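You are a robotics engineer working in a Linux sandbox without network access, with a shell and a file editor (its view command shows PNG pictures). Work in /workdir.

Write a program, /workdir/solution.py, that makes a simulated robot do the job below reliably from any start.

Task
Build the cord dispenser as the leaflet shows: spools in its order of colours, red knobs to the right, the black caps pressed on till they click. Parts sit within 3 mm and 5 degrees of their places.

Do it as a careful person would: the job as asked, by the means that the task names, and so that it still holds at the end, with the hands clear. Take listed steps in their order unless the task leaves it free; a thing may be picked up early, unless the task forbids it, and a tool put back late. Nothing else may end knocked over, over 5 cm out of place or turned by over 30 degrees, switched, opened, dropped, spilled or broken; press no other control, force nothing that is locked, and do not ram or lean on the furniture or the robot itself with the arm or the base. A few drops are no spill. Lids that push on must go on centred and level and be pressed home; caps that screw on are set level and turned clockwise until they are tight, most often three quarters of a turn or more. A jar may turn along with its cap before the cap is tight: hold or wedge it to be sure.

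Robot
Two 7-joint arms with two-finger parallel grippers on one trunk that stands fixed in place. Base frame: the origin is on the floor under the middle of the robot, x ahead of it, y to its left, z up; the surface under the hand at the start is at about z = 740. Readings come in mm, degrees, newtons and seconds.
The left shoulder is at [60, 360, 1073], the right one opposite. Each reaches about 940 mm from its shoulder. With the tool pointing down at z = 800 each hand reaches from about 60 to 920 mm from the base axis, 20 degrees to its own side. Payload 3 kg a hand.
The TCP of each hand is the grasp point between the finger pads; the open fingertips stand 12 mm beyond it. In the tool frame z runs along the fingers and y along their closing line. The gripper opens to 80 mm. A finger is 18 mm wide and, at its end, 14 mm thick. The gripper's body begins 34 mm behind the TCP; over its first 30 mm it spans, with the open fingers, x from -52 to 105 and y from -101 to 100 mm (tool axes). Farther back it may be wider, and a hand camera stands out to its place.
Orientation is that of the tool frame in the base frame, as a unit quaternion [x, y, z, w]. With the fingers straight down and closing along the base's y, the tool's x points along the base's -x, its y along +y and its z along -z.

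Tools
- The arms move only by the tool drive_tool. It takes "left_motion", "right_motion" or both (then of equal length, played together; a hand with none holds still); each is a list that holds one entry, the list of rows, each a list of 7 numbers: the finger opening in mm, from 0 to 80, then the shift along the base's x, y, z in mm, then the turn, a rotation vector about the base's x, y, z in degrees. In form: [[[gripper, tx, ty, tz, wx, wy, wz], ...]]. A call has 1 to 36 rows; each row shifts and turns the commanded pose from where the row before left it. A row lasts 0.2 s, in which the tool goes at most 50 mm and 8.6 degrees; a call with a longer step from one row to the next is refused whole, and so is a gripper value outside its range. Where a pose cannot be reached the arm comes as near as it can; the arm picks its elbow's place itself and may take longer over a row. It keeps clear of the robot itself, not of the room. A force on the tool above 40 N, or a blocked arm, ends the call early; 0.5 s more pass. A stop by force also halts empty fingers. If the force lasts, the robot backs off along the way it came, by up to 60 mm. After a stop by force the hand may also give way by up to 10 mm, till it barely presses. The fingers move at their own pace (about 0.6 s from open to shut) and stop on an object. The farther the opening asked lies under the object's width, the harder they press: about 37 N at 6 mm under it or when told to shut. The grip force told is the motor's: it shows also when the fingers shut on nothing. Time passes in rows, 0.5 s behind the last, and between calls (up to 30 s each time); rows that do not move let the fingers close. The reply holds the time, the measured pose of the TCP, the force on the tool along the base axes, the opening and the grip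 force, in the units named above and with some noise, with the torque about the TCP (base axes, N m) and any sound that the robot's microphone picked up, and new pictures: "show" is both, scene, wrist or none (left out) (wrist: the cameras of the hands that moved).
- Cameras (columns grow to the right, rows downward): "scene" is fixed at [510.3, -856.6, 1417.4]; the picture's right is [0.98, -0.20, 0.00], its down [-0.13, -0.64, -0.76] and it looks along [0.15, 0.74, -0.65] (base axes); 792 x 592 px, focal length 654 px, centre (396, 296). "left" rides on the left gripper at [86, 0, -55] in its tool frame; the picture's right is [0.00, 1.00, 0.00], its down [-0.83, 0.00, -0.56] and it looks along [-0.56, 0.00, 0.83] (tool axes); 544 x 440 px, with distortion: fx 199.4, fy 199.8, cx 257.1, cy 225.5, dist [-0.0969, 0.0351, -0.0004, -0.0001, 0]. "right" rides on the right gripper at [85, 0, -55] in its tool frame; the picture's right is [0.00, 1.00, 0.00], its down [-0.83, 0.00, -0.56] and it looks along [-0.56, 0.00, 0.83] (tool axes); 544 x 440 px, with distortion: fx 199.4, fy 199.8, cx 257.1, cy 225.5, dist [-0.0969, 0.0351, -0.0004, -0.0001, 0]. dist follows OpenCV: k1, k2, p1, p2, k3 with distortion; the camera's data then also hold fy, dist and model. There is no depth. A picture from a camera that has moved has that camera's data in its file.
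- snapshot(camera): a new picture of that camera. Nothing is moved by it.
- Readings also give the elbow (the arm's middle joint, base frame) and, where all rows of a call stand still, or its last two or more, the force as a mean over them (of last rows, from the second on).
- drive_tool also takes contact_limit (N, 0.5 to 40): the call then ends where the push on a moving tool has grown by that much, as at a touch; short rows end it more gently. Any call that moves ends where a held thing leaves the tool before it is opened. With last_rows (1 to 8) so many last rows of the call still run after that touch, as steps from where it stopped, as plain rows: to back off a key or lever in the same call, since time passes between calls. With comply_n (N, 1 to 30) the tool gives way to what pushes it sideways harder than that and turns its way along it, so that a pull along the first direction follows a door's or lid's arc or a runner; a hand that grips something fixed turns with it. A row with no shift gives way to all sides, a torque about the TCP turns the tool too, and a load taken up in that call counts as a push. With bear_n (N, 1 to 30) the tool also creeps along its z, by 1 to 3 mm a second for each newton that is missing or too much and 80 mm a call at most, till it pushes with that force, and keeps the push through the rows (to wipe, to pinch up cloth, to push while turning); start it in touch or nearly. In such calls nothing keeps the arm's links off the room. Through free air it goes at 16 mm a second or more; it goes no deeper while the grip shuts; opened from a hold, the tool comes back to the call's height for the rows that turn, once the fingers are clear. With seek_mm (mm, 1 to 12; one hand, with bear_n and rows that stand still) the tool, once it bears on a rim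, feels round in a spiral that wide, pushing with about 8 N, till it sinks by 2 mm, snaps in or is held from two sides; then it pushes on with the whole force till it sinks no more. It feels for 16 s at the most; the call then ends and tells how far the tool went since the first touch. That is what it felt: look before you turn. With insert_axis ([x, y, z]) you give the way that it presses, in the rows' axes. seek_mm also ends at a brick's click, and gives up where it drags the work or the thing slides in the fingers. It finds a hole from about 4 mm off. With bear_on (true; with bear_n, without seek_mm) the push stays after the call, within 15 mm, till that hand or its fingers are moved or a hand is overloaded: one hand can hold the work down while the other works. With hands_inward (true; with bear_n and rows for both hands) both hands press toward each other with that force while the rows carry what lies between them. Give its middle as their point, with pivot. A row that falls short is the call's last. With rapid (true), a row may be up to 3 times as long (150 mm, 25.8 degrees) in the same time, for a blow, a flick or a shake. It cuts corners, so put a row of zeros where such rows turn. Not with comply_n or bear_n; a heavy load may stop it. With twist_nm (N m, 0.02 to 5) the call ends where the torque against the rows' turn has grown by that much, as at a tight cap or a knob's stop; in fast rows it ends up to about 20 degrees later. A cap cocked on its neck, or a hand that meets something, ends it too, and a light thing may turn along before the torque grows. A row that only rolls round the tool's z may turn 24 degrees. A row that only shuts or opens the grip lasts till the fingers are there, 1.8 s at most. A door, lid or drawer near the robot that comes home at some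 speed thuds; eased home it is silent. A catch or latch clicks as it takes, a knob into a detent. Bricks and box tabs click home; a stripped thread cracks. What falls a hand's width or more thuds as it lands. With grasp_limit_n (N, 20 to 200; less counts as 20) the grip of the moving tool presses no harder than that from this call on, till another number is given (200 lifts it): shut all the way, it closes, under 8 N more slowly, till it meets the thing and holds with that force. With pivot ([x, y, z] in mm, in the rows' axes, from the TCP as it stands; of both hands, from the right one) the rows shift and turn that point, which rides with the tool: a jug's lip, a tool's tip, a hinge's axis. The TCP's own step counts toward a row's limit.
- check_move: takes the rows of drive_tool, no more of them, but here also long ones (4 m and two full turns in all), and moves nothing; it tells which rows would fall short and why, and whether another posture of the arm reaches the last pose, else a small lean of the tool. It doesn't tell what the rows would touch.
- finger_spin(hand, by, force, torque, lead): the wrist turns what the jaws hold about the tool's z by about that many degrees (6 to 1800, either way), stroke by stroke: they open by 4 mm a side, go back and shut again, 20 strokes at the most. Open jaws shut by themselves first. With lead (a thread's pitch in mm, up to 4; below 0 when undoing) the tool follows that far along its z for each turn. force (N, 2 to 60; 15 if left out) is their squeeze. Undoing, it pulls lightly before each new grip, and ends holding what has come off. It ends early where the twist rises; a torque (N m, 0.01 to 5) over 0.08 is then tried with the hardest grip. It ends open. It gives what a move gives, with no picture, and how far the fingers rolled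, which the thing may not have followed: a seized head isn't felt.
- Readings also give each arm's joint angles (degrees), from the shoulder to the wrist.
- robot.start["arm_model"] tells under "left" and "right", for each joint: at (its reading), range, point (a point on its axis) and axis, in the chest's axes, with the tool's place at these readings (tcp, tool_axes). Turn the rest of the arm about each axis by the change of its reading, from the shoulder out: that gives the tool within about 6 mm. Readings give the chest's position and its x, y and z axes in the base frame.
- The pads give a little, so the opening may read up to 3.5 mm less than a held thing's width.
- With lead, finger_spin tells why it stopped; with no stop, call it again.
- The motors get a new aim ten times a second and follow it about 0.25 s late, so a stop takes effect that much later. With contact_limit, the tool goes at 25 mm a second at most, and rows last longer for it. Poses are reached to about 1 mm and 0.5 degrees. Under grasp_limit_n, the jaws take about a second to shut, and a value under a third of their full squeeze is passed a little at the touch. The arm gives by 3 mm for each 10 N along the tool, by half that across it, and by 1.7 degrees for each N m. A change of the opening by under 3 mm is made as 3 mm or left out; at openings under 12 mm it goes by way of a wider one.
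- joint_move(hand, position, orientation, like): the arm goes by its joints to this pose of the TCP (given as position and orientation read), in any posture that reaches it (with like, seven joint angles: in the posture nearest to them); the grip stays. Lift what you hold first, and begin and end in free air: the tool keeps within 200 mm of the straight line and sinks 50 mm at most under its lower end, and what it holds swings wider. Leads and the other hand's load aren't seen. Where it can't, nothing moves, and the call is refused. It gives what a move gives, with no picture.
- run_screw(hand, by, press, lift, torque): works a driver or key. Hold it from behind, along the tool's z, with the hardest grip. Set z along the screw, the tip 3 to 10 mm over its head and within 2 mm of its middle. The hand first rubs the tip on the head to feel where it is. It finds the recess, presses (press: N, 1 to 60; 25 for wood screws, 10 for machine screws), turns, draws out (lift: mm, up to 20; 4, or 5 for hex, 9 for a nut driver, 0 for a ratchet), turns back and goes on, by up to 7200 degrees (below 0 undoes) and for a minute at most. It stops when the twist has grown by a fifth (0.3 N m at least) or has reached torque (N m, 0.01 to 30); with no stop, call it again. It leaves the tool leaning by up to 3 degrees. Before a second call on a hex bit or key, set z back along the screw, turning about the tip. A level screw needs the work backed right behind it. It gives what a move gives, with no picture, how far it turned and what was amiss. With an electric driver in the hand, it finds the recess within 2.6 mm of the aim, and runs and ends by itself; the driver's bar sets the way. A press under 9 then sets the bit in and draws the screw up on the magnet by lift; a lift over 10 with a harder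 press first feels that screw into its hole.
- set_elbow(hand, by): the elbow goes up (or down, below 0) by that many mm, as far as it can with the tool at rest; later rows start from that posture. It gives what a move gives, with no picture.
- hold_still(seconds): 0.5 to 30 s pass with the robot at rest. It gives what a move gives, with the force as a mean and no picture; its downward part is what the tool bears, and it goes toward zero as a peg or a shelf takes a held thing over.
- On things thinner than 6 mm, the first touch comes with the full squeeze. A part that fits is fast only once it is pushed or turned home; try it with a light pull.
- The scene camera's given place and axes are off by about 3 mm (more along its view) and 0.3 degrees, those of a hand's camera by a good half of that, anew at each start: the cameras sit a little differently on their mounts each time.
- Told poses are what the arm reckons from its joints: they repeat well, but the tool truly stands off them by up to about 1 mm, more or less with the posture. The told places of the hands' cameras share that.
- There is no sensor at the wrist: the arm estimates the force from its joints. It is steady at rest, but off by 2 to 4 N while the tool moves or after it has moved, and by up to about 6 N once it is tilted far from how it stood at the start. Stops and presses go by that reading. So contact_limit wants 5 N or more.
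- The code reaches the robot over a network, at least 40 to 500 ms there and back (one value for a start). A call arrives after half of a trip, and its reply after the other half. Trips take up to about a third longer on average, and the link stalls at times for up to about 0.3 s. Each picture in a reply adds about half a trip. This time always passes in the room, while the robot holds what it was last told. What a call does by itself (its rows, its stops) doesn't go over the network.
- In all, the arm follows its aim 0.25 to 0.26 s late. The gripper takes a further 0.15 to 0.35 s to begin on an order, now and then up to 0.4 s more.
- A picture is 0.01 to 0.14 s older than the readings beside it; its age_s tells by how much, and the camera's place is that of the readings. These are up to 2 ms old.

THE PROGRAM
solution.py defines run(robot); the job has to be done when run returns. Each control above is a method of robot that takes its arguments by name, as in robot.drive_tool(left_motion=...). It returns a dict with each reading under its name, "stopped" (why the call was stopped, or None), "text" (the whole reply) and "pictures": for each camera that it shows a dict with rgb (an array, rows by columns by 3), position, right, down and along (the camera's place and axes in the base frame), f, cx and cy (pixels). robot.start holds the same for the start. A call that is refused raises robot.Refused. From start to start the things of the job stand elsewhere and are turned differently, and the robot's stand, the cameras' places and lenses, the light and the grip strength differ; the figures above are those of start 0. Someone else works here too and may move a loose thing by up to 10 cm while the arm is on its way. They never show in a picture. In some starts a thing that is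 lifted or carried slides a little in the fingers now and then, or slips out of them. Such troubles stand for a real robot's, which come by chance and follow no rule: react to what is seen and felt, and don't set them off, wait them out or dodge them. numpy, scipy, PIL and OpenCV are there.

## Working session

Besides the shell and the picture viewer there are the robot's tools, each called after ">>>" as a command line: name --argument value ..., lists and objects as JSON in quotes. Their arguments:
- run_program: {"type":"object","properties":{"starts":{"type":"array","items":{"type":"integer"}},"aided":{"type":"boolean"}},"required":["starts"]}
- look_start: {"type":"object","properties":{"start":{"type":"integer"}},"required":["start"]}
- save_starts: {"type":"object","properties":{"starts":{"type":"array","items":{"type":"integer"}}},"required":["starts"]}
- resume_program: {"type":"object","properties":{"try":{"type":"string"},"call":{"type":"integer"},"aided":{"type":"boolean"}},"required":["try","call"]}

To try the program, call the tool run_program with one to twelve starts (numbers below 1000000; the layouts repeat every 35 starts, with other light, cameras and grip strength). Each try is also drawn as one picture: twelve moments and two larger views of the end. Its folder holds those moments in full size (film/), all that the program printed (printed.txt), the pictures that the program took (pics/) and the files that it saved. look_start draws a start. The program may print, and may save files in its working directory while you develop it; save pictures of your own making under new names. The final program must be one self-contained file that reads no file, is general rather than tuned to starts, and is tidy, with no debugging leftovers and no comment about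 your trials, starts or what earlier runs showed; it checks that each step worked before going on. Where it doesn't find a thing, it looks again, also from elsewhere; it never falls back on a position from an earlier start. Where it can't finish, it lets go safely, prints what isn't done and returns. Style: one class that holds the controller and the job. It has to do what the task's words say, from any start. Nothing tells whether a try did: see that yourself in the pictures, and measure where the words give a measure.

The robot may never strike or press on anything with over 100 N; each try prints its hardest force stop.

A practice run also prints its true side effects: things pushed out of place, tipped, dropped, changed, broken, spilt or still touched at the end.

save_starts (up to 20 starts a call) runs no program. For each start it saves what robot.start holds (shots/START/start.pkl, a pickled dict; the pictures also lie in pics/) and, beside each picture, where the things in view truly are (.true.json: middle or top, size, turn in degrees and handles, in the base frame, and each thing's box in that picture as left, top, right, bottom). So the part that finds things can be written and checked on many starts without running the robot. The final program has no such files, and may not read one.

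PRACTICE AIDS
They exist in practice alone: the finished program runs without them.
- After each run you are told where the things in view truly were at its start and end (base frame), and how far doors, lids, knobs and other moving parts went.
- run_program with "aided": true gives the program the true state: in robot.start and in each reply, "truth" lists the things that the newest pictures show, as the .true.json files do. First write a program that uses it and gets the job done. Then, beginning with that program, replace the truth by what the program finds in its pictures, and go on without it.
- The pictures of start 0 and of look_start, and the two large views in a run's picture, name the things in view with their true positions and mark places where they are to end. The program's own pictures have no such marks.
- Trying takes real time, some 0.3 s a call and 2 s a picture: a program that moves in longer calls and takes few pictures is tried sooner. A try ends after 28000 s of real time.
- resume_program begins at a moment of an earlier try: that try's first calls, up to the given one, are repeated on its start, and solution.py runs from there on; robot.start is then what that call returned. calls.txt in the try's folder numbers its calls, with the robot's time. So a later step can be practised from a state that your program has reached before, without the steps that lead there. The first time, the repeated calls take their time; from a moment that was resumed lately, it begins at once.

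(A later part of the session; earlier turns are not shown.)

```bash
cd /workdir; sed -n 1,520p dev/job.py
```

```text
from see import *

# --------------------------------------------------------------------- hands

SHOULDERS = {"left": np.array([60.0, 360.0, 1073.0]), "right": np.array([60.0, -360.0, 1073.0])}
PARKING = {"left": pose_at((520, 430, 1000)), "right": pose_at((520, -500, 1000))}
SIDES = {"left": -1, "right": 1}
REACH = 704.0
FINGER_ROOM = 10.0


def other(hand):
    return HANDS[hand == "left"]


def stretch(hand, pose):
    """How far the arm has to stretch for this pose, to be compared with REACH."""
    up = axes_of(*pose[3:])[:, 2]
    wrist = pose[:3] + 207 * up - SHOULDERS[hand]
    return np.hypot(np.linalg.norm(np.cross(wrist, up)) - 88, wrist @ up)


def bearing(hand, place):
    way = place[:2] - SHOULDERS[hand][:2]
    return np.degrees(np.arctan2(way[1], way[0]))


def wrist_turn(hand, pose):
    """How far from the middle of its range the wrist stands in this pose."""
    axes = axes_of(*pose[3:])
    forearm = (unit((pose[:3] + 207 * axes[:, 2] - SHOULDERS[hand]) * [1, 1, 0]) - 0.55 * Z) @ axes
    return wrap(-np.degrees(np.arctan2(forearm[1], forearm[0])) - 45 * SIDES[hand])


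def unwound(hand, start, pose):
    """The pose, its heading counted so that the turn from start keeps the wrist within its range."""
    heading = start[3] + bearing(hand, pose) - bearing(hand, start) + wrist_turn(hand, pose) - wrist_turn(hand, start)
    return np.r_[pose[:3], heading + wrap(pose[3] - heading), pose[4:]]


def hand_shape(opening):
    """Palm, camera, back, wrist and fingers."""
    shape = [((0, 0, 74), (28, 103, 42)), ((-68, 0, 80), (43, 18, 35)), ((40, 0, 80), (14, 20, 34)), ((0, 0, 185), (52, 52, 70))]
    for side in (-1, 1):
        shape += [((0, side * (opening / 2 + 7), -2), (9.3, 7.5, 10.3)), ((0, side * (opening / 2 + 15), 21), (9.3, 12, 13))]
    return shape


def heights(boxes):
    """The lowest and the highest point of these placed boxes."""
    half = (np.abs(boxes[:, 1:4, 2]) * boxes[:, 4]).sum(1)
    return (boxes[:, 0, 2] - half).min(), (boxes[:, 0, 2] + half).max()


def way_out(pose):
    """The way nearest to straight up along which open fingers can leave what they stand round."""
    closing = axes_of(*pose[3:])[:, 1]
    return unit(Z - closing * closing[2])


# ----------------------------------------------------------------------- job

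SPOOL_PITCH = 45.9
SPOOL_LENGTH = 44.6
AXIS_HEIGHT = 13.9
CHEEK_FACE = SLOT_X + CHEEK_HALF[1]
KNOB_X = CHEEK_FACE + 1.8 + 9
CAP_DEPTH = 10.0
CLICK = 4.0
TRIES = 8
PLINTH_SHAPE = [((0, 0, -PLINTH_HEIGHT / 2), (*PLINTH_HALF, PLINTH_HEIGHT / 2))]
AROUND = np.array([(0, 0), (0, 1), (0, -1), (1, 0), (-1, 0), (1, 1), (-1, -1), (-1, 1), (1, -1), (0, 2), (0, -2)])


class Setback(Exception):
    """Something did not go as it should; the step can be tried again."""


def new_part(name, kind, colour=None):
    """seat is where it belongs and local where it is, both in the plinth's frame; local is None while it is elsewhere."""
    return Record(name=name, kind=kind, colour=colour, pose=None, lost=True, rough=True, seat=None, goal=None, local=None,
                           bad_grasps=[], last_push=5.5)


def holds(hand, part, poses, grip):
    """All ways for the hand, gripping the part so, to reach it at these poses."""
    frames = axes_of(*poses[0][3:]) @ part.kind.turns @ axes_of(*grip[3:])
    for turn in part.kind.turns[(np.abs(frames[:, 2, 1]) < 0.15) & (frames[:, 2, 2] > 0.45)]:
        way = [pose_from(pose[:3] + axes @ grip[:3], axes @ axes_of(*grip[3:]))
               for pose in poses for axes in [axes_of(*pose[3:]) @ turn]]
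        if all(stretch(hand, hold) < REACH and abs(wrist_turn(hand, hold)) < 150 for hold in way):
            yield way


def best_hold(hand, part, poses, grip, width, obstacles, coming=None):
    """The cost and the hand's pose, at the first of these poses of the part, of the best hold that is free at them all."""
    def cost(way):
        hold = way[0]
        failures = sum(distance(hold, bad) < 8 and angle_between(hold, bad) < 15 for bad in part.bad_grasps)
        turn = 0 if coming is None else abs(unwound(hand, coming, hold)[3] - coming[3])
        return abs(hold[4]) / 2 + abs(hold[5]) + abs(wrist_turn(hand, hold)) / 25 + turn / 15 + 30 * failures

    for way in sorted(holds(hand, part, poses, grip), key=cost):
        if not any(overlap(boxes_at(hold, hand_shape(width + FINGER_ROOM)), obstacles) for hold in way):
            return cost(way), way[0]
    return None


def settled(part, rest):
    """Where a part comes to lie that is let go at this pose: one that is aslant tips down."""
    if not 10 < rest[4] < 80:
        return rest
    height, pitch, roll = part.kind.rests[0]
    return pose_at((*rest[:2], TABLE + height), rest[3], pitch, roll)


class Assembler:
    """Builds the cord dispenser."""

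    def __init__(self, robot):
        self.robot, self.reading = robot, robot.start
        self.aim = {hand: np.zeros(6) for hand in HANDS}
        self.opening = {hand: 80.0 for hand in HANDS}
        self.gains, self.mount, self.calibrated = {}, {}, set()
        self.table = self.spool_board = self.rod_board = self.plinth = self.leaflet = self.load = None
        self.plinth_seen_by, self.cradles, self.clicks = None, [], 0
        self.cheeks = [new_part(f"the {side} cheek", CHEEK) for side in ("right", "left")]
        self.spools = {colour: new_part(f"the {colour} spool", SPOOL, colour) for colour in TINTS}
        self.rods = [new_part(f"the {rank} rod", ROD, "red") for rank in ("first", "second")]
        self.caps = [new_part(f"the {rank} cap", CAP, "black") for rank in ("first", "second")]
        self.parts = [*self.cheeks, *self.spools.values(), *self.rods, *self.caps]
        for cheek, side in zip(self.cheeks, (1, -1)):
            cheek.seat = pose_at((side * SLOT_X, 0, 13.7), 90)
        for hand in HANDS:
            self.aim[hand] = self.measured(hand)
            self.find_mount(hand)

    # ------------------------------------------------------------- the steps

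    def build(self):
        steps = [("find the parts", self.find_parts), ("read the leaflet", self.read_order),
                 ("set the right cheek", self.set_cheek, self.cheeks[0]), ("bring the plinth within reach", self.bring_plinth),
                 ("set the left cheek", self.set_cheek, self.cheeks[1]),
                 *[("lay the back row of spools", self.lay_row, 1), ("lay the front row of spools", self.lay_row, -1)],
                 *((f"thread {rod.name}", self.set_rod, rod) for rod in self.rods),
                 *((f"press on {cap.name}", self.set_cap, cap, rod) for cap, rod in zip(self.caps, self.rods)),
                 *((f"centre {rod.name}", self.centre_rod, rod) for rod in self.rods),
                 ("check the cheeks and the spools", self.finish)]
        for number, (name, step, *arguments) in enumerate(steps):
            try:
                self.persist(step, *arguments)
            except Setback as trouble:
                print(f"Could not {name}: {trouble}. Not done: " + "; ".join(step[0] for step in steps[number:]) + ".")
                break
        else:
            print("The cord dispenser is built.")
        self.recover()
        for hand in HANDS:
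            self.park(hand)

    def persist(self, step, *arguments):
        for remaining in reversed(range(TRIES)):
            try:
                return step(*arguments)
            except Setback:
                if not remaining:
                    raise
                self.recover()

    def recover(self):
        """Sets down what is still held, and lifts the hands clear."""
        with suppress(Setback):
            if self.load:
                self.set_down(self.load.origin)
        for hand in HANDS:
            with suppress(Setback):
                if self.load and self.load.hand == hand:
                    self.drive_on(hand, -80 * Z, feel=8)
                    self.lose()
                if self.opening[hand] == 0 and self.reading[hand + "_grip_width"] > 4:
                    self.grip(hand, self.reading[hand + "_grip_width"] + FINGER_ROOM)
                self.drive_on(hand, max(880 - self.aim[hand][2], 0) * Z, speed=12)
        self.plinth_seen_by = None

    def find_parts(self):
        for attempt in range(3):
            views = self.survey(attempt)
            for part in self.parts:
                if part.lost:
                    self.place_roughly(part, views)
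            if not any(part.lost for part in self.parts):
                break

    def read_order(self):
        for ahead, aside in ((720, -90), (680, 0), (740, -170), (640, -90), (700, 90)):
            found = read_leaflet(self.look_from("right", pose_at((ahead, self.plinth[1] + aside, 915), 0, 28)))
            if found:
                break
        else:
            raise Setback("the leaflet's picture from above is not to be seen")
        rows, panel = found
        self.leaflet = compose(self.table, pose_at((365, panel + 115, 0), 0, -30))
        for colours, row in zip(rows, (1, -1)):
            for colour, column in zip(colours, (-1, 0, 1)):
                self.spools[colour].seat = pose_at((column * SPOOL_PITCH, row * ROW_Y, 14.5))
        self.move_plinth(self.plinth)

    def set_cheek(self, cheek):
        if cheek.local is not None and self.cheek_stands(cheek, self.see_plinth("right", again=True)):
            return
        self.see_plinth("right")
        hand = self.fetch(cheek, ("right", "left"), [cheek.seat])
        self.arrive(hand, lambda: shifted(self.holding_at(cheek.goal), 45 * Z))
        self.ease_in(hand, self.holding_at(cheek.goal))
        self.let_go(cheek.goal, cheek.seat)
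        if not self.cheek_stands(cheek, self.see_plinth("right", again=True)):
            raise Setback("the cheek does not stand in its slot")

    def ease_in(self, hand, seated):
        """Lowers a cheek into its slot, trying further along if it stays on the rim."""
        for along in (0, -1.5, 1.5, -3, 3):
            target = shifted(seated, along * axes_of(seated[3])[:, 0])
            self.settle(hand, shifted(target, 19 * Z), speed=8)
            self.move(hand, shifted(target, 9 * Z), speed=2, rest=1)
            if self.wiggle_down(hand, target, 11):
                home = self.measured(hand)
                home[2] = seated[2] - 3.5
                return self.move(hand, home, speed=3, rest=2)
        raise Setback("the cheek does not go into the slot")

    def wiggle_down(self, hand, target, height):
        """Leads the pressing hand round in small circles until it has sunk to this height above the target."""
        for radius in (1.0, 1.5, 2.0):
            if self.measured(hand)[2] < target[2] + height:
                break
            centre = shifted(self.aim[hand], (target - self.measured(hand))[:3] * [0.5, 0.5, 0])
            self.move(hand, *(centre + radius * np.array([np.cos(a), np.sin(a), 0, 0.4 * np.sin(2 * a), 0, 0])
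                              for a in np.arange(8) * np.pi / 4), centre, rest=1)
        return self.measured(hand)[2] < target[2] + height

    def bring_plinth(self):
        """Slides the plinth, by its right cheek, to where the left hand reaches all its places."""
        cheek = self.cheeks[0]
        for _ in range(3):
            site = self.plinth_site()
            if self.strain(self.plinth) < self.strain(site) + 5 and abs(self.plinth[3] - site[3]) < 5:
                return
            self.see_plinth("right")
            plan = self.plan(cheek, cheek.pose, [], ("right",))
            if not plan:
                return
            self.arrive("right", lambda: shifted(compose(cheek.pose, relative(plan.start, plan.pose)), 55 * Z))
            if distance(cheek.pose, plan.start) > 2:
                continue
            self.close_on(cheek, plan)
            grip = relative(self.plinth, shifted(self.aim["right"], -4 * Z))
            site = shifted(site, 4 * unit(site[:3] - self.plinth[:3]))
            count = int(distance(site, self.plinth) / 15 + abs(site[3] - self.plinth[3]) / 5) + 1
            try:
                self.move("right", *(compose(self.plinth + (site - self.plinth) * k / count, grip) for k in range(count + 1)),
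                          speed=8, spin=2, rest=2)
            finally:
                self.move_plinth(pose_at((*compose(self.measured("right"), inverse(grip))[:2], PLINTH_TOP), site[3]))
                self.plinth_seen_by = None
            self.open_and_leave("right", plan.grasp.width)
            self.set_cheek(cheek)

    def lay_row(self, row):
        """Lays the spools of a row, first those at the cheeks; each look at the plinth checks those that lie there."""
        spools = [spool for spool in self.spools.values() if spool.seat[1] * row > 0]
        for _ in range(8):
            self.see_plinth(self.plinth_seen_by or "left")
            waiting = [spool for spool in spools if spool.local is None or abs(spool.local[0] - spool.seat[0]) > 2.8]
            if not waiting:
                return
            waiting = [spool for spool in waiting if spool.seat[0]] or waiting
            self.set_spool(min(waiting, key=lambda spool: (spool.local is None, spool.lost or stretch("left", pose_at(spool.pose[:3])))))
        raise Setback("the spools do not stay in their places")

    def set_spool(self, spool):
        """Lowers the spool where its row has room, and slides it up to the cheek or the neighbour."""
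        def laid(x):
            return self.holding_at(compose(self.plinth, pose_at((x, *spool.seat[1:3]))))

        self.bring_plinth()
        self.see_plinth("left")
        hand = self.fetch(spool, ("left", "right"), [spool.seat])
        self.arrive(hand, lambda: shifted(laid(self.room_for(spool)[0]), 50 * Z))
        entry, place = self.room_for(spool)
        for along in (0, -1.2, 1.2, -2.4, 2.4):
            target = laid(entry + along)
            self.settle(hand, shifted(target, 35 * Z), speed=8)
            if self.move(hand, shifted(target, 23 * Z), speed=2, feel=6):
                self.move(hand, target, feel=8, rest=2)
            sunk = self.measured(hand)[2] - target[2]
            if sunk < 12:
                break
        else:
            self.drive_on(hand, 20 * Z, speed=8)
            mates = [mate for mate in self.row_mates(spool) if not self.has_rod(mate)]
            if mates:
                min(mates, key=lambda mate: abs(mate.local[0] - spool.seat[0]) - abs(mate.seat[0] - spool.seat[0])).local = None
            raise Setback("the spool does not go down into its place")
        if entry != place:
            self.move(hand, shifted(laid(place), max(sunk, 0) * Z), speed=2, rest=1)
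        local = pose_at((place, *spool.seat[1:3]))
        self.let_go(compose(self.plinth, local), local)
        self.see_plinth(hand, again=True)

    def row_mates(self, spool):
        return [mate for mate in self.spools.values() if mate is not spool and mate.local is not None and mate.seat[1] == spool.seat[1]]

    def has_rod(self, spool):
        return any(rod.local is not None and rod.seat[1] == spool.seat[1] for rod in self.rods)

    def room_for(self, spool):
        """Where along its row to lower the spool, and where to leave it."""
        x, wall = spool.seat[0], SLOT_X - CHEEK_HALF[1] + SPOOL_LENGTH / 2
        walls = np.array([-wall, wall, *(mate.local[0] for mate in self.row_mates(spool))])
        low, high = walls[walls < x].max() + SPOOL_LENGTH, walls[walls > x].min() - SPOOL_LENGTH
        if high - low < 10:
            return (low + high) / 2, (low + high) / 2
        side = 1 if x - low < high - x else -1
        place = np.clip((low if side > 0 else high) + 0.3 * side, x - 1, x + 1)
        return place + 3.5 * side, place

    def set_rod(self, rod):
        self.bring_plinth()
        if rod.seat is None:
            self.choose_row(rod)
        if rod.lost or not self.threaded(rod):
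            for row in (1, -1):
                self.lay_row(row)
            self.see_plinth("right")
            self.locate(rod)
        if not self.threaded(rod):
            outside = shifted(rod.seat, (ROD_TIP + 28) * X)
            self.fetch(rod, ("right",), [rod.seat, outside], located=True)
            self.back_plinth(rod)
            self.note_slide(self.travel("right", self.holding_at(compose(self.plinth, outside)), together=True, show=True))
            self.settle("right", self.holding_at(compose(self.plinth, outside)))
            self.thread(rod, outside[0])
        self.centre_rod(rod, 3.0)

    def choose_row(self, rod):
        """Gives the rod a free row into which the hand can lead it without meeting the other rod."""
        taken = [mate.seat[1] for mate in self.rods if mate.seat is not None]
        seats = [pose_at((KNOB_X, y, AXIS_HEIGHT), 180) for y in (ROW_Y, -ROW_Y) if y not in taken]
        lying = [mate.pose for mate in self.rods if mate is not rod and not mate.lost and mate.local is None]
        rod.seat = max(seats, key=lambda seat: min(
            (abs(point_in(pose, point_on(self.plinth, seat[:3] + ROD_TIP * X))[1]) for pose in lying), default=0))
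        self.move_plinth(self.plinth)

    def back_plinth(self, rod):
        """Puts the left fingers against the left cheek, above the rod's hole, so that a push does not shift the plinth."""
        place = (-CHEEK_FACE - 0.3, rod.seat[1], AXIS_HEIGHT + 18)
        above = shifted(self.finger_at("left", place, 14), 45 * Z)
        if not self.plinth_stays(self.travel("left", above, together=True, opening=0, show=True)):
            self.see_plinth("left", again=True)
        self.put_finger("left", place)

    def thread(self, rod, start):
        """Leads the held rod to its seat. Where its tip meets something, it feels round for the hole; the first hole is then its pivot."""
        def rod_at(x, offset, swing=(0, 0)):
            pivot = pose_at((SLOT_X, *rod.seat[1:3] + offset), 180 + swing[0], swing[1])
            return self.holding_at(compose(self.plinth, compose(pivot, pose_at((SLOT_X - x) * X))), self.aim["right"])

        def knob_x():
            return point_in(self.plinth, compose(self.measured("right"), self.load.held)[:3])[0]

        def feel_in(end, trials, slack):
            for number, trial in enumerate(trials):
                if number:
                    x = min(knob_x() + 5, start)
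                    self.move("right", rod_at(x, *trials[number - 1]), rod_at(x, *trial), speed=3, rest=1)
                if self.move("right", rod_at(end, *trial), feel=9, rest=2) or knob_x() < end + slack:
                    return trial[0]
            raise Setback("the rod does not go through")

        offset, entered = np.zeros(2), CHEEK_FACE + ROD_TIP - 14
        try:
            if start > entered:
                offset = feel_in(entered, [(2.5 * step,) for step in AROUND], 5)
            feel_in(KNOB_X, [(offset, 0.9 * step) for step in AROUND], 2.5)
        except Setback:
            if self.load:
                self.move("right", rod_at(knob_x(), offset), rod_at(KNOB_X + ROD_TIP + 15, offset), speed=4)
            raise
        self.let_go(rod.goal, rod.seat)

    def centre_rod(self, rod, leeway=1.2):
        """Sees that the rod is in its holes, and slides it along until its knob stands where it should."""
        for _ in range(4):
            view = self.see_plinth("right", again=True)[0]
            if rod.local is None or self.find_along([self.screened(view, rod)], rod, button_outline, redness) < 0.6:
                self.locate(rod)
                if not self.threaded(rod):
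                    rod.local = None
                    raise Setback("the rod is not in its holes")
                self.put_along(rod, point_in(self.plinth, rod.pose[:3])[0])
            excess = rod.local[0] - KNOB_X
            if abs(excess) < leeway:
                return
            if excess > 6:
                plan = self.plan(rod, rod.pose, [rod.goal], ("right",))
                if not plan:
                    raise Setback("the knob cannot be gripped")
                self.back_plinth(rod)
                self.close_on(rod, plan, together=True)
                self.take(rod, plan)
                self.thread(rod, KNOB_X + excess)
            else:
                self.nudge(rod, ("right",))
            leeway += 0.3
        raise Setback("the rod does not stay in its place")

    def nudge(self, part, hands):
        """Slides a rod, or a spool on its rod, the last millimetres to its seat."""
        plan = self.plan(part, part.pose, [], hands)
        if not plan:
            raise Setback(f"no way to grip {part.name}")
        self.close_on(part, plan)
        self.settle(plan.hand, shifted(self.measured(plan.hand), (part.goal - part.pose)[:3]), speed=1)
        self.open_and_leave(plan.hand, plan.grasp.width)
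        self.put_along(part, part.seat[0])

    def finish(self):
        """Presses down a cheek that has ridden up, and moves back a spool that has been pushed along."""
        for leeway in (1.3, 1.6, 1.9, 2.2, 2.6):
            views = self.see_plinth("left", again=True)
            errors = [self.cheek_error(cheek, views) for cheek in self.cheeks]
            risen = [(cheek, error) for cheek, error in zip(self.cheeks, errors)
                     if error is not None and max(error[2], abs(error[4])) > leeway]
            astray = [spool for spool in self.spools.values() if abs(spool.local[0] - spool.seat[0]) > max(leeway, 2)]
            if risen:
                self.press_down(*risen[0])
            elif astray:
                self.nudge(max(astray, key=lambda spool: abs(spool.local[0] - spool.seat[0])), ("left",))
            else:
                return
        raise Setback("a cheek or a spool does not stay in its place")

    def press_down(self, cheek, error):
        hand = HANDS[cheek.seat[0] > 0]
        top = point_on(cheek.goal, (np.clip(8 * error[4], -20, 20), 0, CHEEK_HALF[2] + 12))
        above = pose_at(top + 15 * Z, self.plinth[3] + 180 * (hand == "right"))
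        self.travel(hand, above, opening=0, rest=2)
        self.correct(hand, above, 1.0)
        self.drive_on(hand, -20 * Z, speed=2, feel=14, rest=2)
        self.drive_on(hand, 30 * Z, speed=10)

    def set_cap(self, cap, rod):
        """Slips the cap on and presses it home between the fingers of both hands, so that the cheeks bear nothing."""
        cap.seat = pose_at((KNOB_X - ROD_TIP + CAP_DEPTH - 9, *rod.seat[1:3]))
        behind_knob, behind_cap = rod.seat[:3] + (9 + CLICK / 2) * X, cap.seat[:3] - (9 + CLICK / 2) * X
        self.see_plinth("left", again=True)
        if cap.local is None:
            self.fetch(cap, ("left",), [shifted(cap.seat, -2 * X), shifted(cap.seat, -20 * X)])
            self.arrive("left", lambda: shifted(self.holding_at(compose(self.plinth, shifted(cap.seat, -40 * X))), 35 * Z))
            self.put_finger("right", behind_knob)
            self.slip_on(cap)
            self.put_finger("left", behind_cap)
        else:
            self.put_finger("left", behind_cap - CLICK * X)
            self.put_finger("right", behind_knob)
            self.drive_on("left", CLICK * axes_of(*self.plinth[3:])[:, 0], speed=2, rest=1)
        self.press_home(cap)

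    def finger_at(self, hand, place, gap=0.0):
        """The hand's pose at which the flat side of its shut fingers stands so far outside this place of the plinth's frame."""
        return compose(self.plinth, pose_at(np.add(place, ((9.2 + gap) * SIDES[hand], 0, 4))))

    def put_finger(self, hand, place):
        self.travel(hand, self.finger_at(hand, place, 12), together=True, opening=0)
        self.settle(hand, self.finger_at(hand, place, 5), speed=2.5)
        self.move(hand, self.finger_at(hand, place), speed=2.5, rest=1)

    def span(self, left):
        """How far along the plinth this point of the left hand is from the side of the right fingers."""
        points = point_on(self.measured("right"), (-9, 0, -4)), point_on(self.measured("left"), left)
        return np.subtract(*point_in(self.plinth, points))[0]

    def slip_on(self, cap):
        """Slides the held cap over the rod's tip while the right fingers back the knob."""
        for step in AROUND:
            before, on = (self.holding_at(compose(self.plinth, shifted(cap.seat, [x, *2.2 * step])), self.aim["left"])
                          for x in (-16, 0))
            self.settle("left", before, speed=8)
            self.move("left", on, feel=9, rest=2)
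            if self.span(self.load.held[:3]) < ROD_TIP + 18 - CAP_DEPTH + CLICK + 1:
                self.move("left", self.measured("left"), rest=1)
                return self.let_go(cap.goal, cap.seat)
            self.drive_on("left", before[:3] - on[:3], speed=4)
        raise Setback("the cap does not go over the rod's tip")

    def press_home(self, cap):
        """Presses cap and knob toward each other, a little harder each time, until the cap clicks."""
        axis, start, clicks = axes_of(*self.plinth[3:])[:, 0], {hand: self.measured(hand) for hand in HANDS}, self.clicks
        missing = False
        for _ in range(18):
            force = max(abs(self.reading[hand + "_force"] @ axis) for hand in HANDS)
            step = 2.5 if force < 29 else cap.last_push
            drifts = {hand: (start[hand] - self.measured(hand))[:3] for hand in HANDS}
            common = sum(drifts.values()) @ axis / 2
            stopped = self.move_both({
                hand: shifted(self.aim[hand], 0.8 * (drift + (common - drift @ axis) * axis) - step * SIDES[hand] * axis)
                for hand, drift in drifts.items()}, speed=15, rest=2)
            missing = self.span((9, 0, -4)) < ROD_TIP + 9 + 2
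            if self.clicks > clicks or missing or stopped:
                break
        self.move_both({hand: shifted(start[hand], 8 * SIDES[hand] * axis) for hand in HANDS}, speed=4, rest=1)
        self.move_both({hand: shifted(self.aim[hand], 70 * Z) for hand in HANDS}, speed=20)
        self.plinth_seen_by = None
        if self.clicks == clicks:
            cap.last_push = min(cap.last_push + 2.5, 13)
            if missing:
                cap.local, cap.lost = None, True
            raise Setback("the cap has not clicked")

    # ------------------------------------------------------ where things are
```

```bash
cd /workdir; sed -n 520,1045p dev/job.py
```

```text
    # ------------------------------------------------------ where things are

    def survey(self, attempt=0):
        """Looks over the whole table, each attempt from other places, and finds its edge, the boards and the plinth."""
        ahead, aside, heading = ((700, 0, 0), (660, 60, 15), (730, -60, -15))[attempt % 3]
        views = []
        for hand, y in (("right", -430), ("left", 130), ("right", -140)):
            views.append(self.look_from(hand, pose_at((ahead, y + aside, 970), heading, -12)))
        if self.table is None:
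            self.table = find_table_edge(views)[0]
        headings = np.arange(-150.0, -29.0, 2)
        self.rod_board = find_rectangles(views, ROD_BOARD_HALF, warmth, (BOARD_TOP, TABLE), headings)[0][0]
        boards = find_rectangles(views, SPOOL_BOARD_HALF, warmth, (BOARD_TOP, TABLE), headings, 12)
        board = max(boards, key=lambda found: found[1] - (distance(found[0], self.rod_board) < 170))[0]
        if self.spool_board is None or distance(board, self.spool_board) > 6:
            self.spool_board = board
        self.seek_plinth(views)
        for part in self.parts:
            if not part.lost and part.local is None and not (self.load and self.load.part is part):
                if all(distance(pose, part.pose) > 15 for pose in self.sightings(part, views)):
                    part.lost = True
        for part in self.parts:
            if part.lost and part.pose is not None:
                self.place_roughly(part, views)
        return views

    def seek_plinth(self, views):
        pose, _ = find_rectangles(views, PLINTH_HALF, darkness, (PLINTH_TOP, TABLE + 2), np.arange(-150.0, -29.0, 2))[0]
        if self.plinth is None or distance(pose, self.plinth) > 14 or abs(pose[3] - self.plinth[3]) > 6:
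            self.move_plinth(pose)
            self.plinth_seen_by = None

    def move_plinth(self, pose):
        self.plinth = pose
        for part in self.parts:
            if part.seat is not None:
                part.goal = compose(pose, part.seat)
            if part.local is not None:
                part.pose = compose(pose, part.local)

    def see_plinth(self, hand, again=False):
        """Measures the plinth, and the spools on it, with this hand's camera. The first time, it measures the camera too."""
        if self.plinth_seen_by == hand and not again:
            return None
        first = hand not in self.calibrated and not self.load
        spread = [5, 5, 1, 3] + ([3, 3, 3, 0.25, 0.25, 0.25] if first else [0] * 6)
        slots = [np.sign(cheek.seat[0]) for cheek in self.cheeks if cheek.local is None]

        def model(numbers, view):
            outline = plinth_outline(pose_at(numbers[:3], numbers[3]), mounted(view, numbers[4:]), slots)
            return np.vstack([outline, pad_outline(view)]) if first else outline

        for attempt in range(5):
            if attempt > 1:
                self.survey(attempt)
            views = [self.screened(self.look_at(hand, self.plinth[:3], self.plinth[3] + 90 + SIDES[hand] * turn, 200 + 15 * attempt))
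                     for turn in ((90, 45, 0) if first else (65, 0))]
            for offsets in ([(0, 0, 0)], product((0, -11, 11), (0, -11, 11), (0, -5, 5))):
                numbers, score = best_of(fit(views, model, np.r_[self.plinth[:2] + (x, y), PLINTH_TOP, self.plinth[3] + turn, self.mount[hand]],
                                             spread) for x, y, turn in offsets)
                if score > 0.7:
                    break
            if score > 0.55:
                self.mount[hand], self.plinth_seen_by = numbers[4:], hand
                self.calibrated |= {hand} if first else set()
                self.move_plinth(pose_at(numbers[:3], numbers[3]))
                views = [mounted(view, self.mount[hand]) for view in views]
                self.check_spools(views)
                return views
            self.seek_plinth([mounted(views[-1], self.mount[hand])])
        raise Setback("the plinth is not to be found")

    def plinth_stays(self, view):
        slots = [np.sign(cheek.seat[0]) for cheek in self.cheeks if cheek.local is None]
        pose, score = fit([self.screened(view)], lambda pose, view: plinth_outline(pose, view, slots), self.plinth, [3, 3, 0, 2, 0, 0],
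                          widths=(5, 3, 2))
        shift = np.cross((pose - self.plinth)[:3], unit(self.plinth[:3] - view.eye))
        return score > 0.55 and np.linalg.norm(shift) < 1.8 and abs(pose[3] - self.plinth[3]) < 1.2

    def check_spools(self, views):
        """Sees whether the spools that were laid are still there, and where along their rows."""
        for spool in self.spools.values():
            if spool.local is None:
                continue
            shares = [coverage(self.screened(view, spool), spool.colour, spool.pose, 12, 13.9) for view in views]
            clear = [view for view, share in zip(views, shares) if share is not None]
            if clear and max(share or 0 for share in shares) < 0.3 and not self.has_rod(spool):
                spool.local, spool.lost = None, True
            elif clear:
                self.find_along(clear, spool, spool_outline, lambda view: chroma(view, spool.colour))

    def find_along(self, views, part, outline, channel):
        """Measures where along its row a spool or a knob lies, and tells how well that fits."""
        local, score = best_of(fit(views, lambda local, view: outline(compose(self.plinth, local), view),
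                                   shifted(part.local, along * X), [4, 0.3, 0.3, 0, 0, 0], channel, swell=0.6)
                               for along in (0, -5, 5))
        if score > 0.4:
            self.put_along(part, local[0])
        return score

    def put_along(self, part, x):
        part.local = np.r_[x, part.seat[1:]]
        part.pose, part.lost = compose(self.plinth, part.local), False

    def cheek_error(self, cheek, views):
        """The cheek's pose as seen from its goal; None if it is not near there."""
        pose, score = fit([self.screened(view, cheek) for view in views], cheek_outline, cheek.goal, [1.5, 1.5, 3, 1, 3, 0],
                          widths=(5, 3, 2))
        return relative(cheek.goal, pose) if score > 0.4 else None

    def cheek_stands(self, cheek, views):
        error = self.cheek_error(cheek, views)
        if error is not None and np.abs(error[:5]).max() < 2.2:
            return True
        cheek.local, cheek.lost = None, error is None
        cheek.pose = cheek.goal if error is None else compose(cheek.goal, error)
        return False

    def threaded(self, rod):
        return on_line(rod, rod.pose[:3])

    def strain(self, site):
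        """By how much the arms would have to overreach if the plinth stood here."""
        return max(stretch("left", compose(site, pose_at((SPOOL_PITCH, ROW_Y, 20)))) - REACH + 8,
                   stretch("right", compose(site, pose_at((-SLOT_X, 0, 25), 90, 8))) - REACH + 8, 0)

    def plinth_site(self):
        """The nearest place, square to the table's edge, at which the plinth is best reached and to which it can be slid."""
        sites = [pose_at((*point_on(self.table, (x, y, 0))[:2], PLINTH_TOP), self.table[3] - 90)
                 for x in np.arange(PLINTH_HALF[1] + 14, 280, 6) for y in np.arange(-300, 150, 6)]
        others = self.obstacles(lambda part: part.local is not None, table=False, plinth=False)
        for site in sorted(sites, key=lambda site: self.strain(site) + 0.03 * distance(site, self.plinth)):
            if not any(overlap(boxes_at(self.plinth + (site - self.plinth) * share, PLINTH_SHAPE, margin), others)
                       for share, margin in ((1, 13), (0.75, 5), (0.5, 3), (0.25, 0))):
                return site
        return self.plinth

    def lookalikes(self, part):
        """The poses of known parts that might be taken for this one: those of its colour, and for a cap the spools' shadows."""
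        return [mate.pose for mate in self.standing(part) if mate.colour == part.colour or part.kind is CAP and mate.kind is SPOOL]

    def sightings(self, part, views):
        """The poses at which these views suggest the part, the likeliest first."""
        if part.kind is CHEEK:
            found = [(compose(self.rod_board, pose_at((x, 55, 33), 90)), 0) for x in (-40, 40)]
        else:
            found = [(pose_at(place), abs(np.log(width / part.kind.blob)) + 0.15 * np.linalg.norm(unit(view.eye - place)[:2]))
                     for view in views for place, width in find_blobs(view, part.colour, TABLE + 24)
                     if 0.6 < width / part.kind.blob < 1.35 and 0 < point_in(self.table, place)[0] < 400]
        known = self.lookalikes(part)
        last = self.spool_board if part.pose is None and part.kind in (SPOOL, CAP) else part.pose
        poses = []
        for pose, _ in sorted(found, key=lambda item: item[1] + (0 if last is None else distance(item[0], last) / 600)):
            if all(distance(pose, taken) > 24 for taken in known + poses):
                poses.append(pose)
        return poses

    def place_roughly(self, part, views):
        best = 0.3
        for guess in self.sightings(part, views)[:4]:
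            pose, score = guess, 1.0
            if part.kind is not CHEEK:
                view = min(views, key=lambda view: distance(view.eye, guess) + 999 * ~in_sight(view, guess[:3]))
                pose, score = part.kind.measure([view], part, guess)
            if score > best:
                part.pose, part.lost, part.rough, best = pose, False, True, score
            if best > 0.7:
                break

    def locate(self, part):
        """Measures the part from close by: where it was last seen, else wherever a survey suggests it."""
        for attempt in range(4):
            guesses = self.sightings(part, self.survey(attempt - 1))[:3] if attempt else [part.pose] * (part.pose is not None)
            for guess in guesses:
                pose = self.examine(part, guess)
                if pose is not None:
                    moved = not attempt and not part.lost and distance(pose, part.pose) > 15
                    part.pose, part.lost, part.rough = pose, False, False
                    if not moved:
                        return
                    break
            else:
                part.local, part.lost = None, True
        raise Setback(f"{part.name} is not to be found")

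    def examine(self, part, guess):
        usual = "left" if part.kind in (SPOOL, CAP) else "right"
        hand = min(HANDS, key=lambda hand: max(stretch(hand, pose_at(guess[:3])), REACH + 40) + 30 * (hand != usual))
        gap = 170 if part.kind in (CHEEK, ROD) else 140
        for _ in range(3):
            view = self.look_at(hand, guess[:3], bearing(hand, guess), gap)
            place = guess[:3] if part.kind is CHEEK else self.unclaimed_blob(view, part, guess)
            if place is None:
                return None
            near, guess = distance(place, guess) < 25, pose_at(place, *guess[3:])
            if near:
                break
        views = [view, self.look_at(hand, guess[:3], bearing(hand, guess) + 70 * SIDES[hand], gap)]
        pose, score = part.kind.measure([self.screened(view, part) for view in views], part, guess)
        if score < 0.42 or not TABLE < pose[2] < TABLE + 90:
            return None
        if part.kind is CAP:
            pose = self.facing_bore(hand, pose)
        return pose

    def unclaimed_blob(self, view, part, guess):
        known = self.lookalikes(part)
        places = [place for place, width in find_blobs(view, part.colour, guess[2])
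                  if 0.6 < width / part.kind.blob < 1.35 and distance(place, guess) < 160 and point_in(self.table, place)[0] > 0
                  and all(distance(place, pose) > 18 for pose in known)]
        return min(places, key=lambda place: distance(place, guess), default=None)

    def facing_bore(self, hand, cap):
        """The cap's pose with its x toward the bore, found by a look at one of its ends."""
        heading = min((cap[3], cap[3] + 180), key=lambda heading: abs(wrist_turn(hand, pose_at(cap[:3], heading))))
        view = self.look_at(hand, cap[:3], heading, 140, 8)
        end = np.sign(point_in(cap, view.eye)[0])
        return cap if (hollowness(view, cap, end) > 0.27) == (end > 0) else compose(cap, pose_at((0, 0, 0), 180))

    # ------------------------------------------------------ gripping, carrying

    def obstacles(self, ignored=lambda part: False, table=True, plinth=True):
        """The boxes of all that is known to stand about."""
        things = [(self.spool_board, [((0, 0, -4), (*SPOOL_BOARD_HALF, 4))]), (self.rod_board, [((0, 0, -4), (*ROD_BOARD_HALF, 4))]),
                  (self.leaflet, [((30, 0, 150), (30, 185, 150))]), (self.plinth if plinth else None, PLINTH_SHAPE),
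                  (pose_at(TABLE * Z), [((0, 0, -100 if table else -3000), (2000, 2000, 100))]),
                  *((part.pose, part.kind.shape) for part in self.standing() if not ignored(part))]
        return np.vstack([boxes_at(pose, shape) for pose, shape in things if pose is not None])

    def standing(self, without=None):
        return [part for part in self.parts if not part.lost and part is not without and not (self.load and self.load.part is part)]

    def screened(self, view, without=None):
        """The view, told which parts may hide something from it."""
        poses = [(part.pose, part.kind) for part in self.standing(without) if not part.rough]
        if self.load:
            poses.append((compose(self.measured(self.load.hand), self.load.held), self.load.part.kind))
        view.blocks = [(compose(pose, pose_at(middle)), np.add(half, -1.5 if kind is SPOOL else 0.5))
                       for pose, kind in poses for middle, half in kind.shape if distance(pose, view.eye) < 350]
        return view

    def plan(self, part, start, goals, hands, hopeful=False):
        """The best hand and grasp to take the part from start to all the goals; hopeful leaves out what is only roughly known."""
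        plans, obstacles = [], self.obstacles(lambda mate: mate is part or hopeful and mate.rough)
        for (rank, hand), grasp in product(enumerate(hands), part.kind.grasps):
            here = best_hold(hand, part, [start], grasp.pose, grasp.width, obstacles)
            there = here and (best_hold(hand, part, goals, grasp.pose, grasp.width, obstacles, here[1]) if goals else here)
            if there:
                plans.append(Record(cost=here[0] + there[0] + grasp.penalty + 20 * rank, hand=hand, grasp=grasp,
                                             start=start, pose=here[1]))
        return min(plans, key=lambda plan: plan.cost, default=None)

    def resting_places(self, part):
        """Free poses in which the part can be left to be gripped anew: empty cradles, then the table."""
        obstacles = self.obstacles(lambda mate: mate is part, table=False)
        if part.kind is SPOOL:
            cradles = [compose(self.spool_board, cradle) for cradle in self.cradles]
< truncated lines 258-259 >
        places = [point_on(self.table, (x, y, 0)) for x in range(70, 330, 35) for y in range(-560, 240, 35)]
        places.sort(key=lambda place: distance(place, part.pose) + distance(place, part.goal))
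        for height, pitch, roll in part.kind.rests:
            poses = (pose_at(place + height * Z, heading, pitch, roll) for place in places for heading in (0, 90, 180, -90))
            yield from islice((pose for pose in poses if not overlap(boxes_at(pose, part.kind.shape, 22), obstacles)), 48)

    def fetch(self, part, hands, seats, located=False):
        """Picks the part up so that it can go to these poses on the plinth, setting it down on the way if need be."""
        for _ in range(3):
            if not located:
                self.locate(part)
            goals, located = [compose(self.plinth, seat) for seat in seats], False
            plan = self.plan(part, part.pose, goals, hands)
            if not plan and self.plan(part, part.pose, goals, hands, hopeful=True):
                for mate in self.standing(part):
                    if mate.rough and distance(mate.pose, part.pose) < 130:
                        self.locate(mate)
                plan = self.plan(part, part.pose, goals, hands)
            if plan:
                self.pick(part, plan)
                return plan.hand
            nearest = sorted(HANDS, key=lambda hand: stretch(hand, pose_at(part.pose[:3])))
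            for rest in self.resting_places(part):
                plan = self.plan(part, part.pose, [rest], nearest)
                if plan and self.plan(part, settled(part, rest), goals, hands):
                    self.pick(part, plan)
                    self.set_down(rest)
                    break
            else:
                break
        raise Setback(f"no way to grip {part.name}")

    def close_on(self, part, plan, together=False):
        """Lowers the open fingers round the part and shuts them."""
        hand, width = plan.hand, plan.grasp.width
        rise = heights(boxes_at(plan.start, part.kind.shape))[1] + 18 - plan.pose[2]
        above = shifted(plan.pose, rise * way_out(plan.pose))
        self.travel(hand, above, together=together, opening=width + FINGER_ROOM + 6 * (part.kind is CHEEK), rest=2)
        self.correct(hand, above, 1.0)
        if self.move(hand, plan.pose, feel=11, rest=2):
            self.correct(hand, plan.pose, 1.2 if part.kind is SPOOL else 0.7)
        if distance(self.measured(hand), plan.pose) > 3.5 or not -3.5 < self.grip(hand, 0) - width < 2.5:
            part.bad_grasps.append(plan.pose)
            self.open_and_leave(hand, width)
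            raise Setback(f"the fingers did not get hold of {part.name}")

    def take(self, part, plan):
        """Notes how the part sits between the shut fingers."""
        held = compose(relative(self.measured(plan.hand), plan.pose) * [1, 0, 1, 0, 1, 0], inverse(plan.grasp.pose))
        self.load = Record(hand=plan.hand, part=part, width=plan.grasp.width, origin=plan.start, gripped=held, held=held)
        part.local = None

    def pick(self, part, plan):
        self.close_on(part, plan)
        self.take(part, plan)
        if part.kind is SPOOL and abs(plan.start[2] - SPOOL_CRADLE_LEVEL) < 1.2 and not plan.start[4]:
            self.cradles.append(relative(self.spool_board, plan.start))
        self.drive_on(plan.hand, 24 * Z, speed=10)

    def note_slide(self, view):
        """Allows for it if a held cheek or rod has slid in the fingers; spools and caps are set by feel."""
        if self.load and self.load.part.kind in (CHEEK, ROD):
            view.blocks = []
            held, score = measure_slide(view, self.load.part, self.load.gripped)
            if score > 0.55:
                self.load.held = held

    def holding_at(self, pose, near=None):
        """The hand's pose at which the held part has this pose: the best one, or the one most like near."""
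        load = self.load
        best = near is None and best_hold(load.hand, load.part, [pose], inverse(load.held), load.width, self.obstacles(),
                                          self.aim[load.hand])
        if best:
            return best[1]
        options = [way[0] for way in holds(load.hand, load.part, [pose], inverse(load.held))]
        if not options:
            raise Setback(f"{load.part.name} cannot be taken there")
        return min(options, key=lambda hold: angle_between(hold, self.aim[load.hand] if near is None else near))

    def arrive(self, hand, where):
        """Takes the hand to where() near the plinth, and sees whether the plinth and the held part are still as they were."""
        self.see_plinth(hand)
        view = self.travel(hand, where(), show=True)
        if not self.plinth_stays(view):
            self.see_plinth(hand, again=True)
            view = self.travel(hand, where(), show=True)
        self.note_slide(view)

    def set_down(self, pose):
        hand, kind = self.load.hand, self.load.part.kind
        self.note_slide(self.travel(hand, shifted(self.holding_at(pose), 40 * Z), show=kind in (CHEEK, ROD)))
        target = self.holding_at(pose)
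        if kind is CHEEK and pose[2] > TABLE + 35 and abs(axes_of(*pose[3:])[2, 2]) > 0.9:
            self.ease_in(hand, target)
        else:
            self.settle(hand, shifted(target, 18 * Z), speed=8)
            self.move(hand, target, feel=8, rest=2)
        self.let_go(settled(self.load.part, pose))

    def let_go(self, pose, local=None):
        load, self.load = self.load, None
        load.part.pose, load.part.local, load.part.lost = pose, local, False
        self.open_and_leave(load.hand, load.width)

    def open_and_leave(self, hand, width):
        self.opening[hand] = width + FINGER_ROOM
        self.play(hand, self.rows(hand, [], rest=5) + self.rows(hand, [shifted(self.aim[hand], 42 * way_out(self.aim[hand]))], 10))

    def lose(self):
        """The held part is gone; it is to be sought under the hand."""
        load, self.load = self.load, None
        load.part.pose, load.part.lost = compose(self.measured(load.hand), load.held), True
        if load.part.kind is not ROD or not self.threaded(load.part):
            load.part.pose[2] = TABLE + 22

    # ---------------------------------------------------------------- looking

    def find_mount(self, hand):
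        """A first measure of how the hand's camera sits, from its own finger pads."""
        picture = self.reading["pictures"][hand]
        self.gains[hand] = white_balance(picture)
        view = make_view(picture, self.reading[hand + "_position"], self.reading[hand + "_grip_width"], np.zeros(6))
        self.mount[hand] = best_of(fit([view], lambda mount, view: pad_outline(mounted(view, mount)), [0.8 * a, b, 0.6 * a, 0, 0, 0],
                                       [4, 4, 4, 0.1, 0.1, 0.2], widths=(5, 3, 2, 2)) for a, b in product((-3, 0, 3), repeat=2))[0]

    def view(self, hand):
        return make_view(self.reading["pictures"][hand], self.reading[hand + "_position"], self.reading[hand + "_grip_width"],
                         self.mount[hand], self.gains[hand])

    def look_from(self, hand, pose):
        """A picture from this pose, or from as near it as the hand can safely go."""
        while stretch(hand, pose) > REACH - 6:
            pose = shifted(pose, 5 * unit(SHOULDERS[hand] - pose[:3]) * [1, 1, 0])
        while pose[2] < 1000 and not self.free(hand, [pose], 80):
            pose = shifted(pose, 8 * Z)
        return self.travel(hand, pose, opening=80, show=True)

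    def look_at(self, hand, target, heading, gap, pitch=0.0):
        ahead = axes_of(heading, pitch) @ DOWN @ (CAMERA_PLACE + gap * CAMERA_AXES[:, 2])
        return self.look_from(hand, pose_at(target - ahead, heading, pitch))

    # ----------------------------------------------------------------- moving

    def measured(self, hand):
        axes = Rotation.from_quat(self.reading[hand + "_orientation"]).as_matrix() @ DOWN
        return pose_from(self.reading[hand + "_position"], axes, self.aim[hand][3])

    def rows(self, hand, poses, speed=40, spin=7.5, rest=0, start=None):
        """Rows that lead the hand through these poses, each with the pose at which it leaves the hand."""
        rows, last = [], self.aim[hand] if start is None else start
        for pose in poses:
            pose = unwound(hand, last, pose)
            turn = max(abs(pose[3] - last[3]), angle_between(last, pose)) + np.abs(pose[4:] - last[4:]).max() / 2
            for step in blend(last, pose, int(max(distance(last, pose) / speed, turn / spin)) + 2)[1:]:
                twist = Rotation.from_matrix(axes_of(*step[3:]) @ axes_of(*last[3:]).T).as_rotvec()
                rows.append(([self.opening[hand], *(step - last)[:3], *np.degrees(twist)], step))
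                last = step
        return rows + [([self.opening[hand], 0, 0, 0, 0, 0, 0], last)] * rest

    def drive(self, rows, **options):
        """Plays each hand's rows, and tells whether they were stopped."""
        try:
            self.reading = self.robot.drive_tool(
                **{hand + "_motion": [[[float(value) for value in row] for row, _ in own]] for hand, own in rows.items()}, **options)
        except self.robot.Refused as refusal:
            raise Setback(str(refusal))
        self.clicks += any(line.startswith("heard") and ("snap" in line or "click" in line) for line in self.reading["text"].splitlines())
        for hand, own in rows.items():
            self.aim[hand] = own[-1][1]
            if self.reading["stopped"]:
                self.aim[hand] = self.measured(hand)
        if self.load and (self.reading[self.load.hand + "_grip_width"] < self.load.width - 5
                          or "left the tool" in (self.reading["stopped"] or "")):
            name = self.load.part.name
            self.lose()
            raise Setback(f"{name} slipped out of the fingers")
        return bool(self.reading["stopped"])

    def play(self, hand, rows, feel=None, show=False):
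        """With feel, it goes slowly and gives False where it meets that many newtons; with show, it ends with a picture."""
        for first in range(0, len(rows), 36):
            options = {"contact_limit": feel} if feel else {"show": "wrist"} if show and first + 36 >= len(rows) else {}
            if self.drive({hand: rows[first:first + 36]}, **options):
                if feel:
                    return False
                raise Setback(f"the {hand} hand was stopped: {self.reading['stopped']}")
        return True

    def move(self, hand, *poses, speed=40, spin=7.5, rest=0, feel=None):
        return self.play(hand, self.rows(hand, poses, min(speed, 4) if feel else speed, spin, rest), feel)

    def move_both(self, goals, speed, rest=0):
        """Moves the hands together, and tells whether they were stopped."""
        rows = {hand: self.rows(hand, [goals[hand]], speed) for hand in HANDS}
        count = max(map(len, rows.values())) + rest
        return self.drive({hand: own + self.rows(hand, [], rest=count - len(own), start=own[-1][1]) for hand, own in rows.items()})

    def drive_on(self, hand, shift, **options):
        return self.move(hand, shifted(self.aim[hand], shift), **options)

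    def settle(self, hand, pose, **options):
        self.move(hand, pose, rest=2, **options)
        self.correct(hand, pose)

    def correct(self, hand, pose, leeway=0.5):
        """Brings the hand from near this pose to within leeway of it, if its joints allow."""
        if distance(self.aim[hand], pose) > 0.1:
            self.move(hand, pose, speed=8, rest=2)
        for _ in range(4):
            error = unwound(hand, self.aim[hand], pose) - self.measured(hand)
            if np.abs(error / [1, 1, 1, 0.7, 0.7, 0.7]).max() < leeway or np.abs(error).max() > 8:
                break
            self.move(hand, self.aim[hand] + 0.7 * error, speed=8, rest=2)
        if distance(self.measured(hand), pose) > 3 or angle_between(self.measured(hand), pose) > 3:
            raise Setback(f"the {hand} hand does not reach its place")
        self.aim[hand] = (self.measured(hand) + unwound(hand, self.aim[hand], pose)) / 2

    def grip(self, hand, opening):
        self.opening[hand] = opening
        for _ in range(2):
            if not self.drive({hand: self.rows(hand, [], rest=5)}):
                break
        return self.reading[hand + "_grip_width"]

    def free(self, hand, poses, opening):
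        """Whether the hand, and what it holds, keeps well clear of everything at these poses, even if that sinks in the fingers."""
        obstacles = np.vstack([self.obstacles(), boxes_at(pose_at((0, 0, TABLE)), [((0, 0, 0), (2000, 2000, 32))])])
        for pose in poses:
            boxes = [boxes_at(pose, hand_shape(opening), 8)]
            if self.load and self.load.hand == hand:
                held = compose(pose, self.load.held)
                boxes += [boxes_at(shifted(held, -sunk * Z), self.load.part.kind.shape, 8) for sunk in (0, 18)]
            if overlap(np.vstack(boxes), obstacles):
                return False
        return True

    def travel(self, hand, pose, together=False, opening=None, rest=0, show=False):
        """Goes up as far as needed, across and down to this pose. Unless the hands work together, the other makes way."""
        start = self.aim[hand]
        pose = unwound(hand, start, pose)
        path = blend(start, pose, int(distance(start, pose) / 14 + abs(pose[3] - start[3]) / 8) + 2)
        gaps = path[:, :2] - self.aim[other(hand)][:2]
        if not together and ((np.linalg.norm(gaps, axis=1) < 270) | (SIDES[hand] * gaps[:, 1] > -150)).any():
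            self.park(other(hand))
        loaded = self.load and self.load.hand == hand
        opening = self.opening[hand] if loaded or opening is None else opening
        for level in np.arange(min(start[2], pose[2], 1000), 1008, 8):
            path[:, 2] = np.linspace(max(start[2], level), max(pose[2], level), len(path))
            if self.free(hand, path, max(opening, self.opening[hand])):
                break
        rows = self.rows(hand, [path[0]], 20, rest=1) if path[0, 2] > start[2] + 1 else []
        self.opening[hand] = opening
        descends = path[-1, 2] > pose[2] + 1
        rows += self.rows(hand, [path[-1]], 28 if loaded else 40, 6 if loaded else 7.5, 2 * descends, rows[-1][1] if rows else None)
        rows += self.rows(hand, [pose], 12, rest=2 if show else rest, start=rows[-1][1])
        self.play(hand, rows, show=show)
        if (show or rest > 1) and (distance(self.measured(hand), pose) > 2 or angle_between(self.measured(hand), pose) > 1.5):
            self.aim[hand] = self.measured(hand)
        return self.view(hand) if show else None

    def park(self, hand):
        if distance(self.aim[hand], PARKING[hand]) > 5:
            self.travel(hand, PARKING[hand], together=True, opening=80)


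def run(robot):
    Assembler(robot).build()
```

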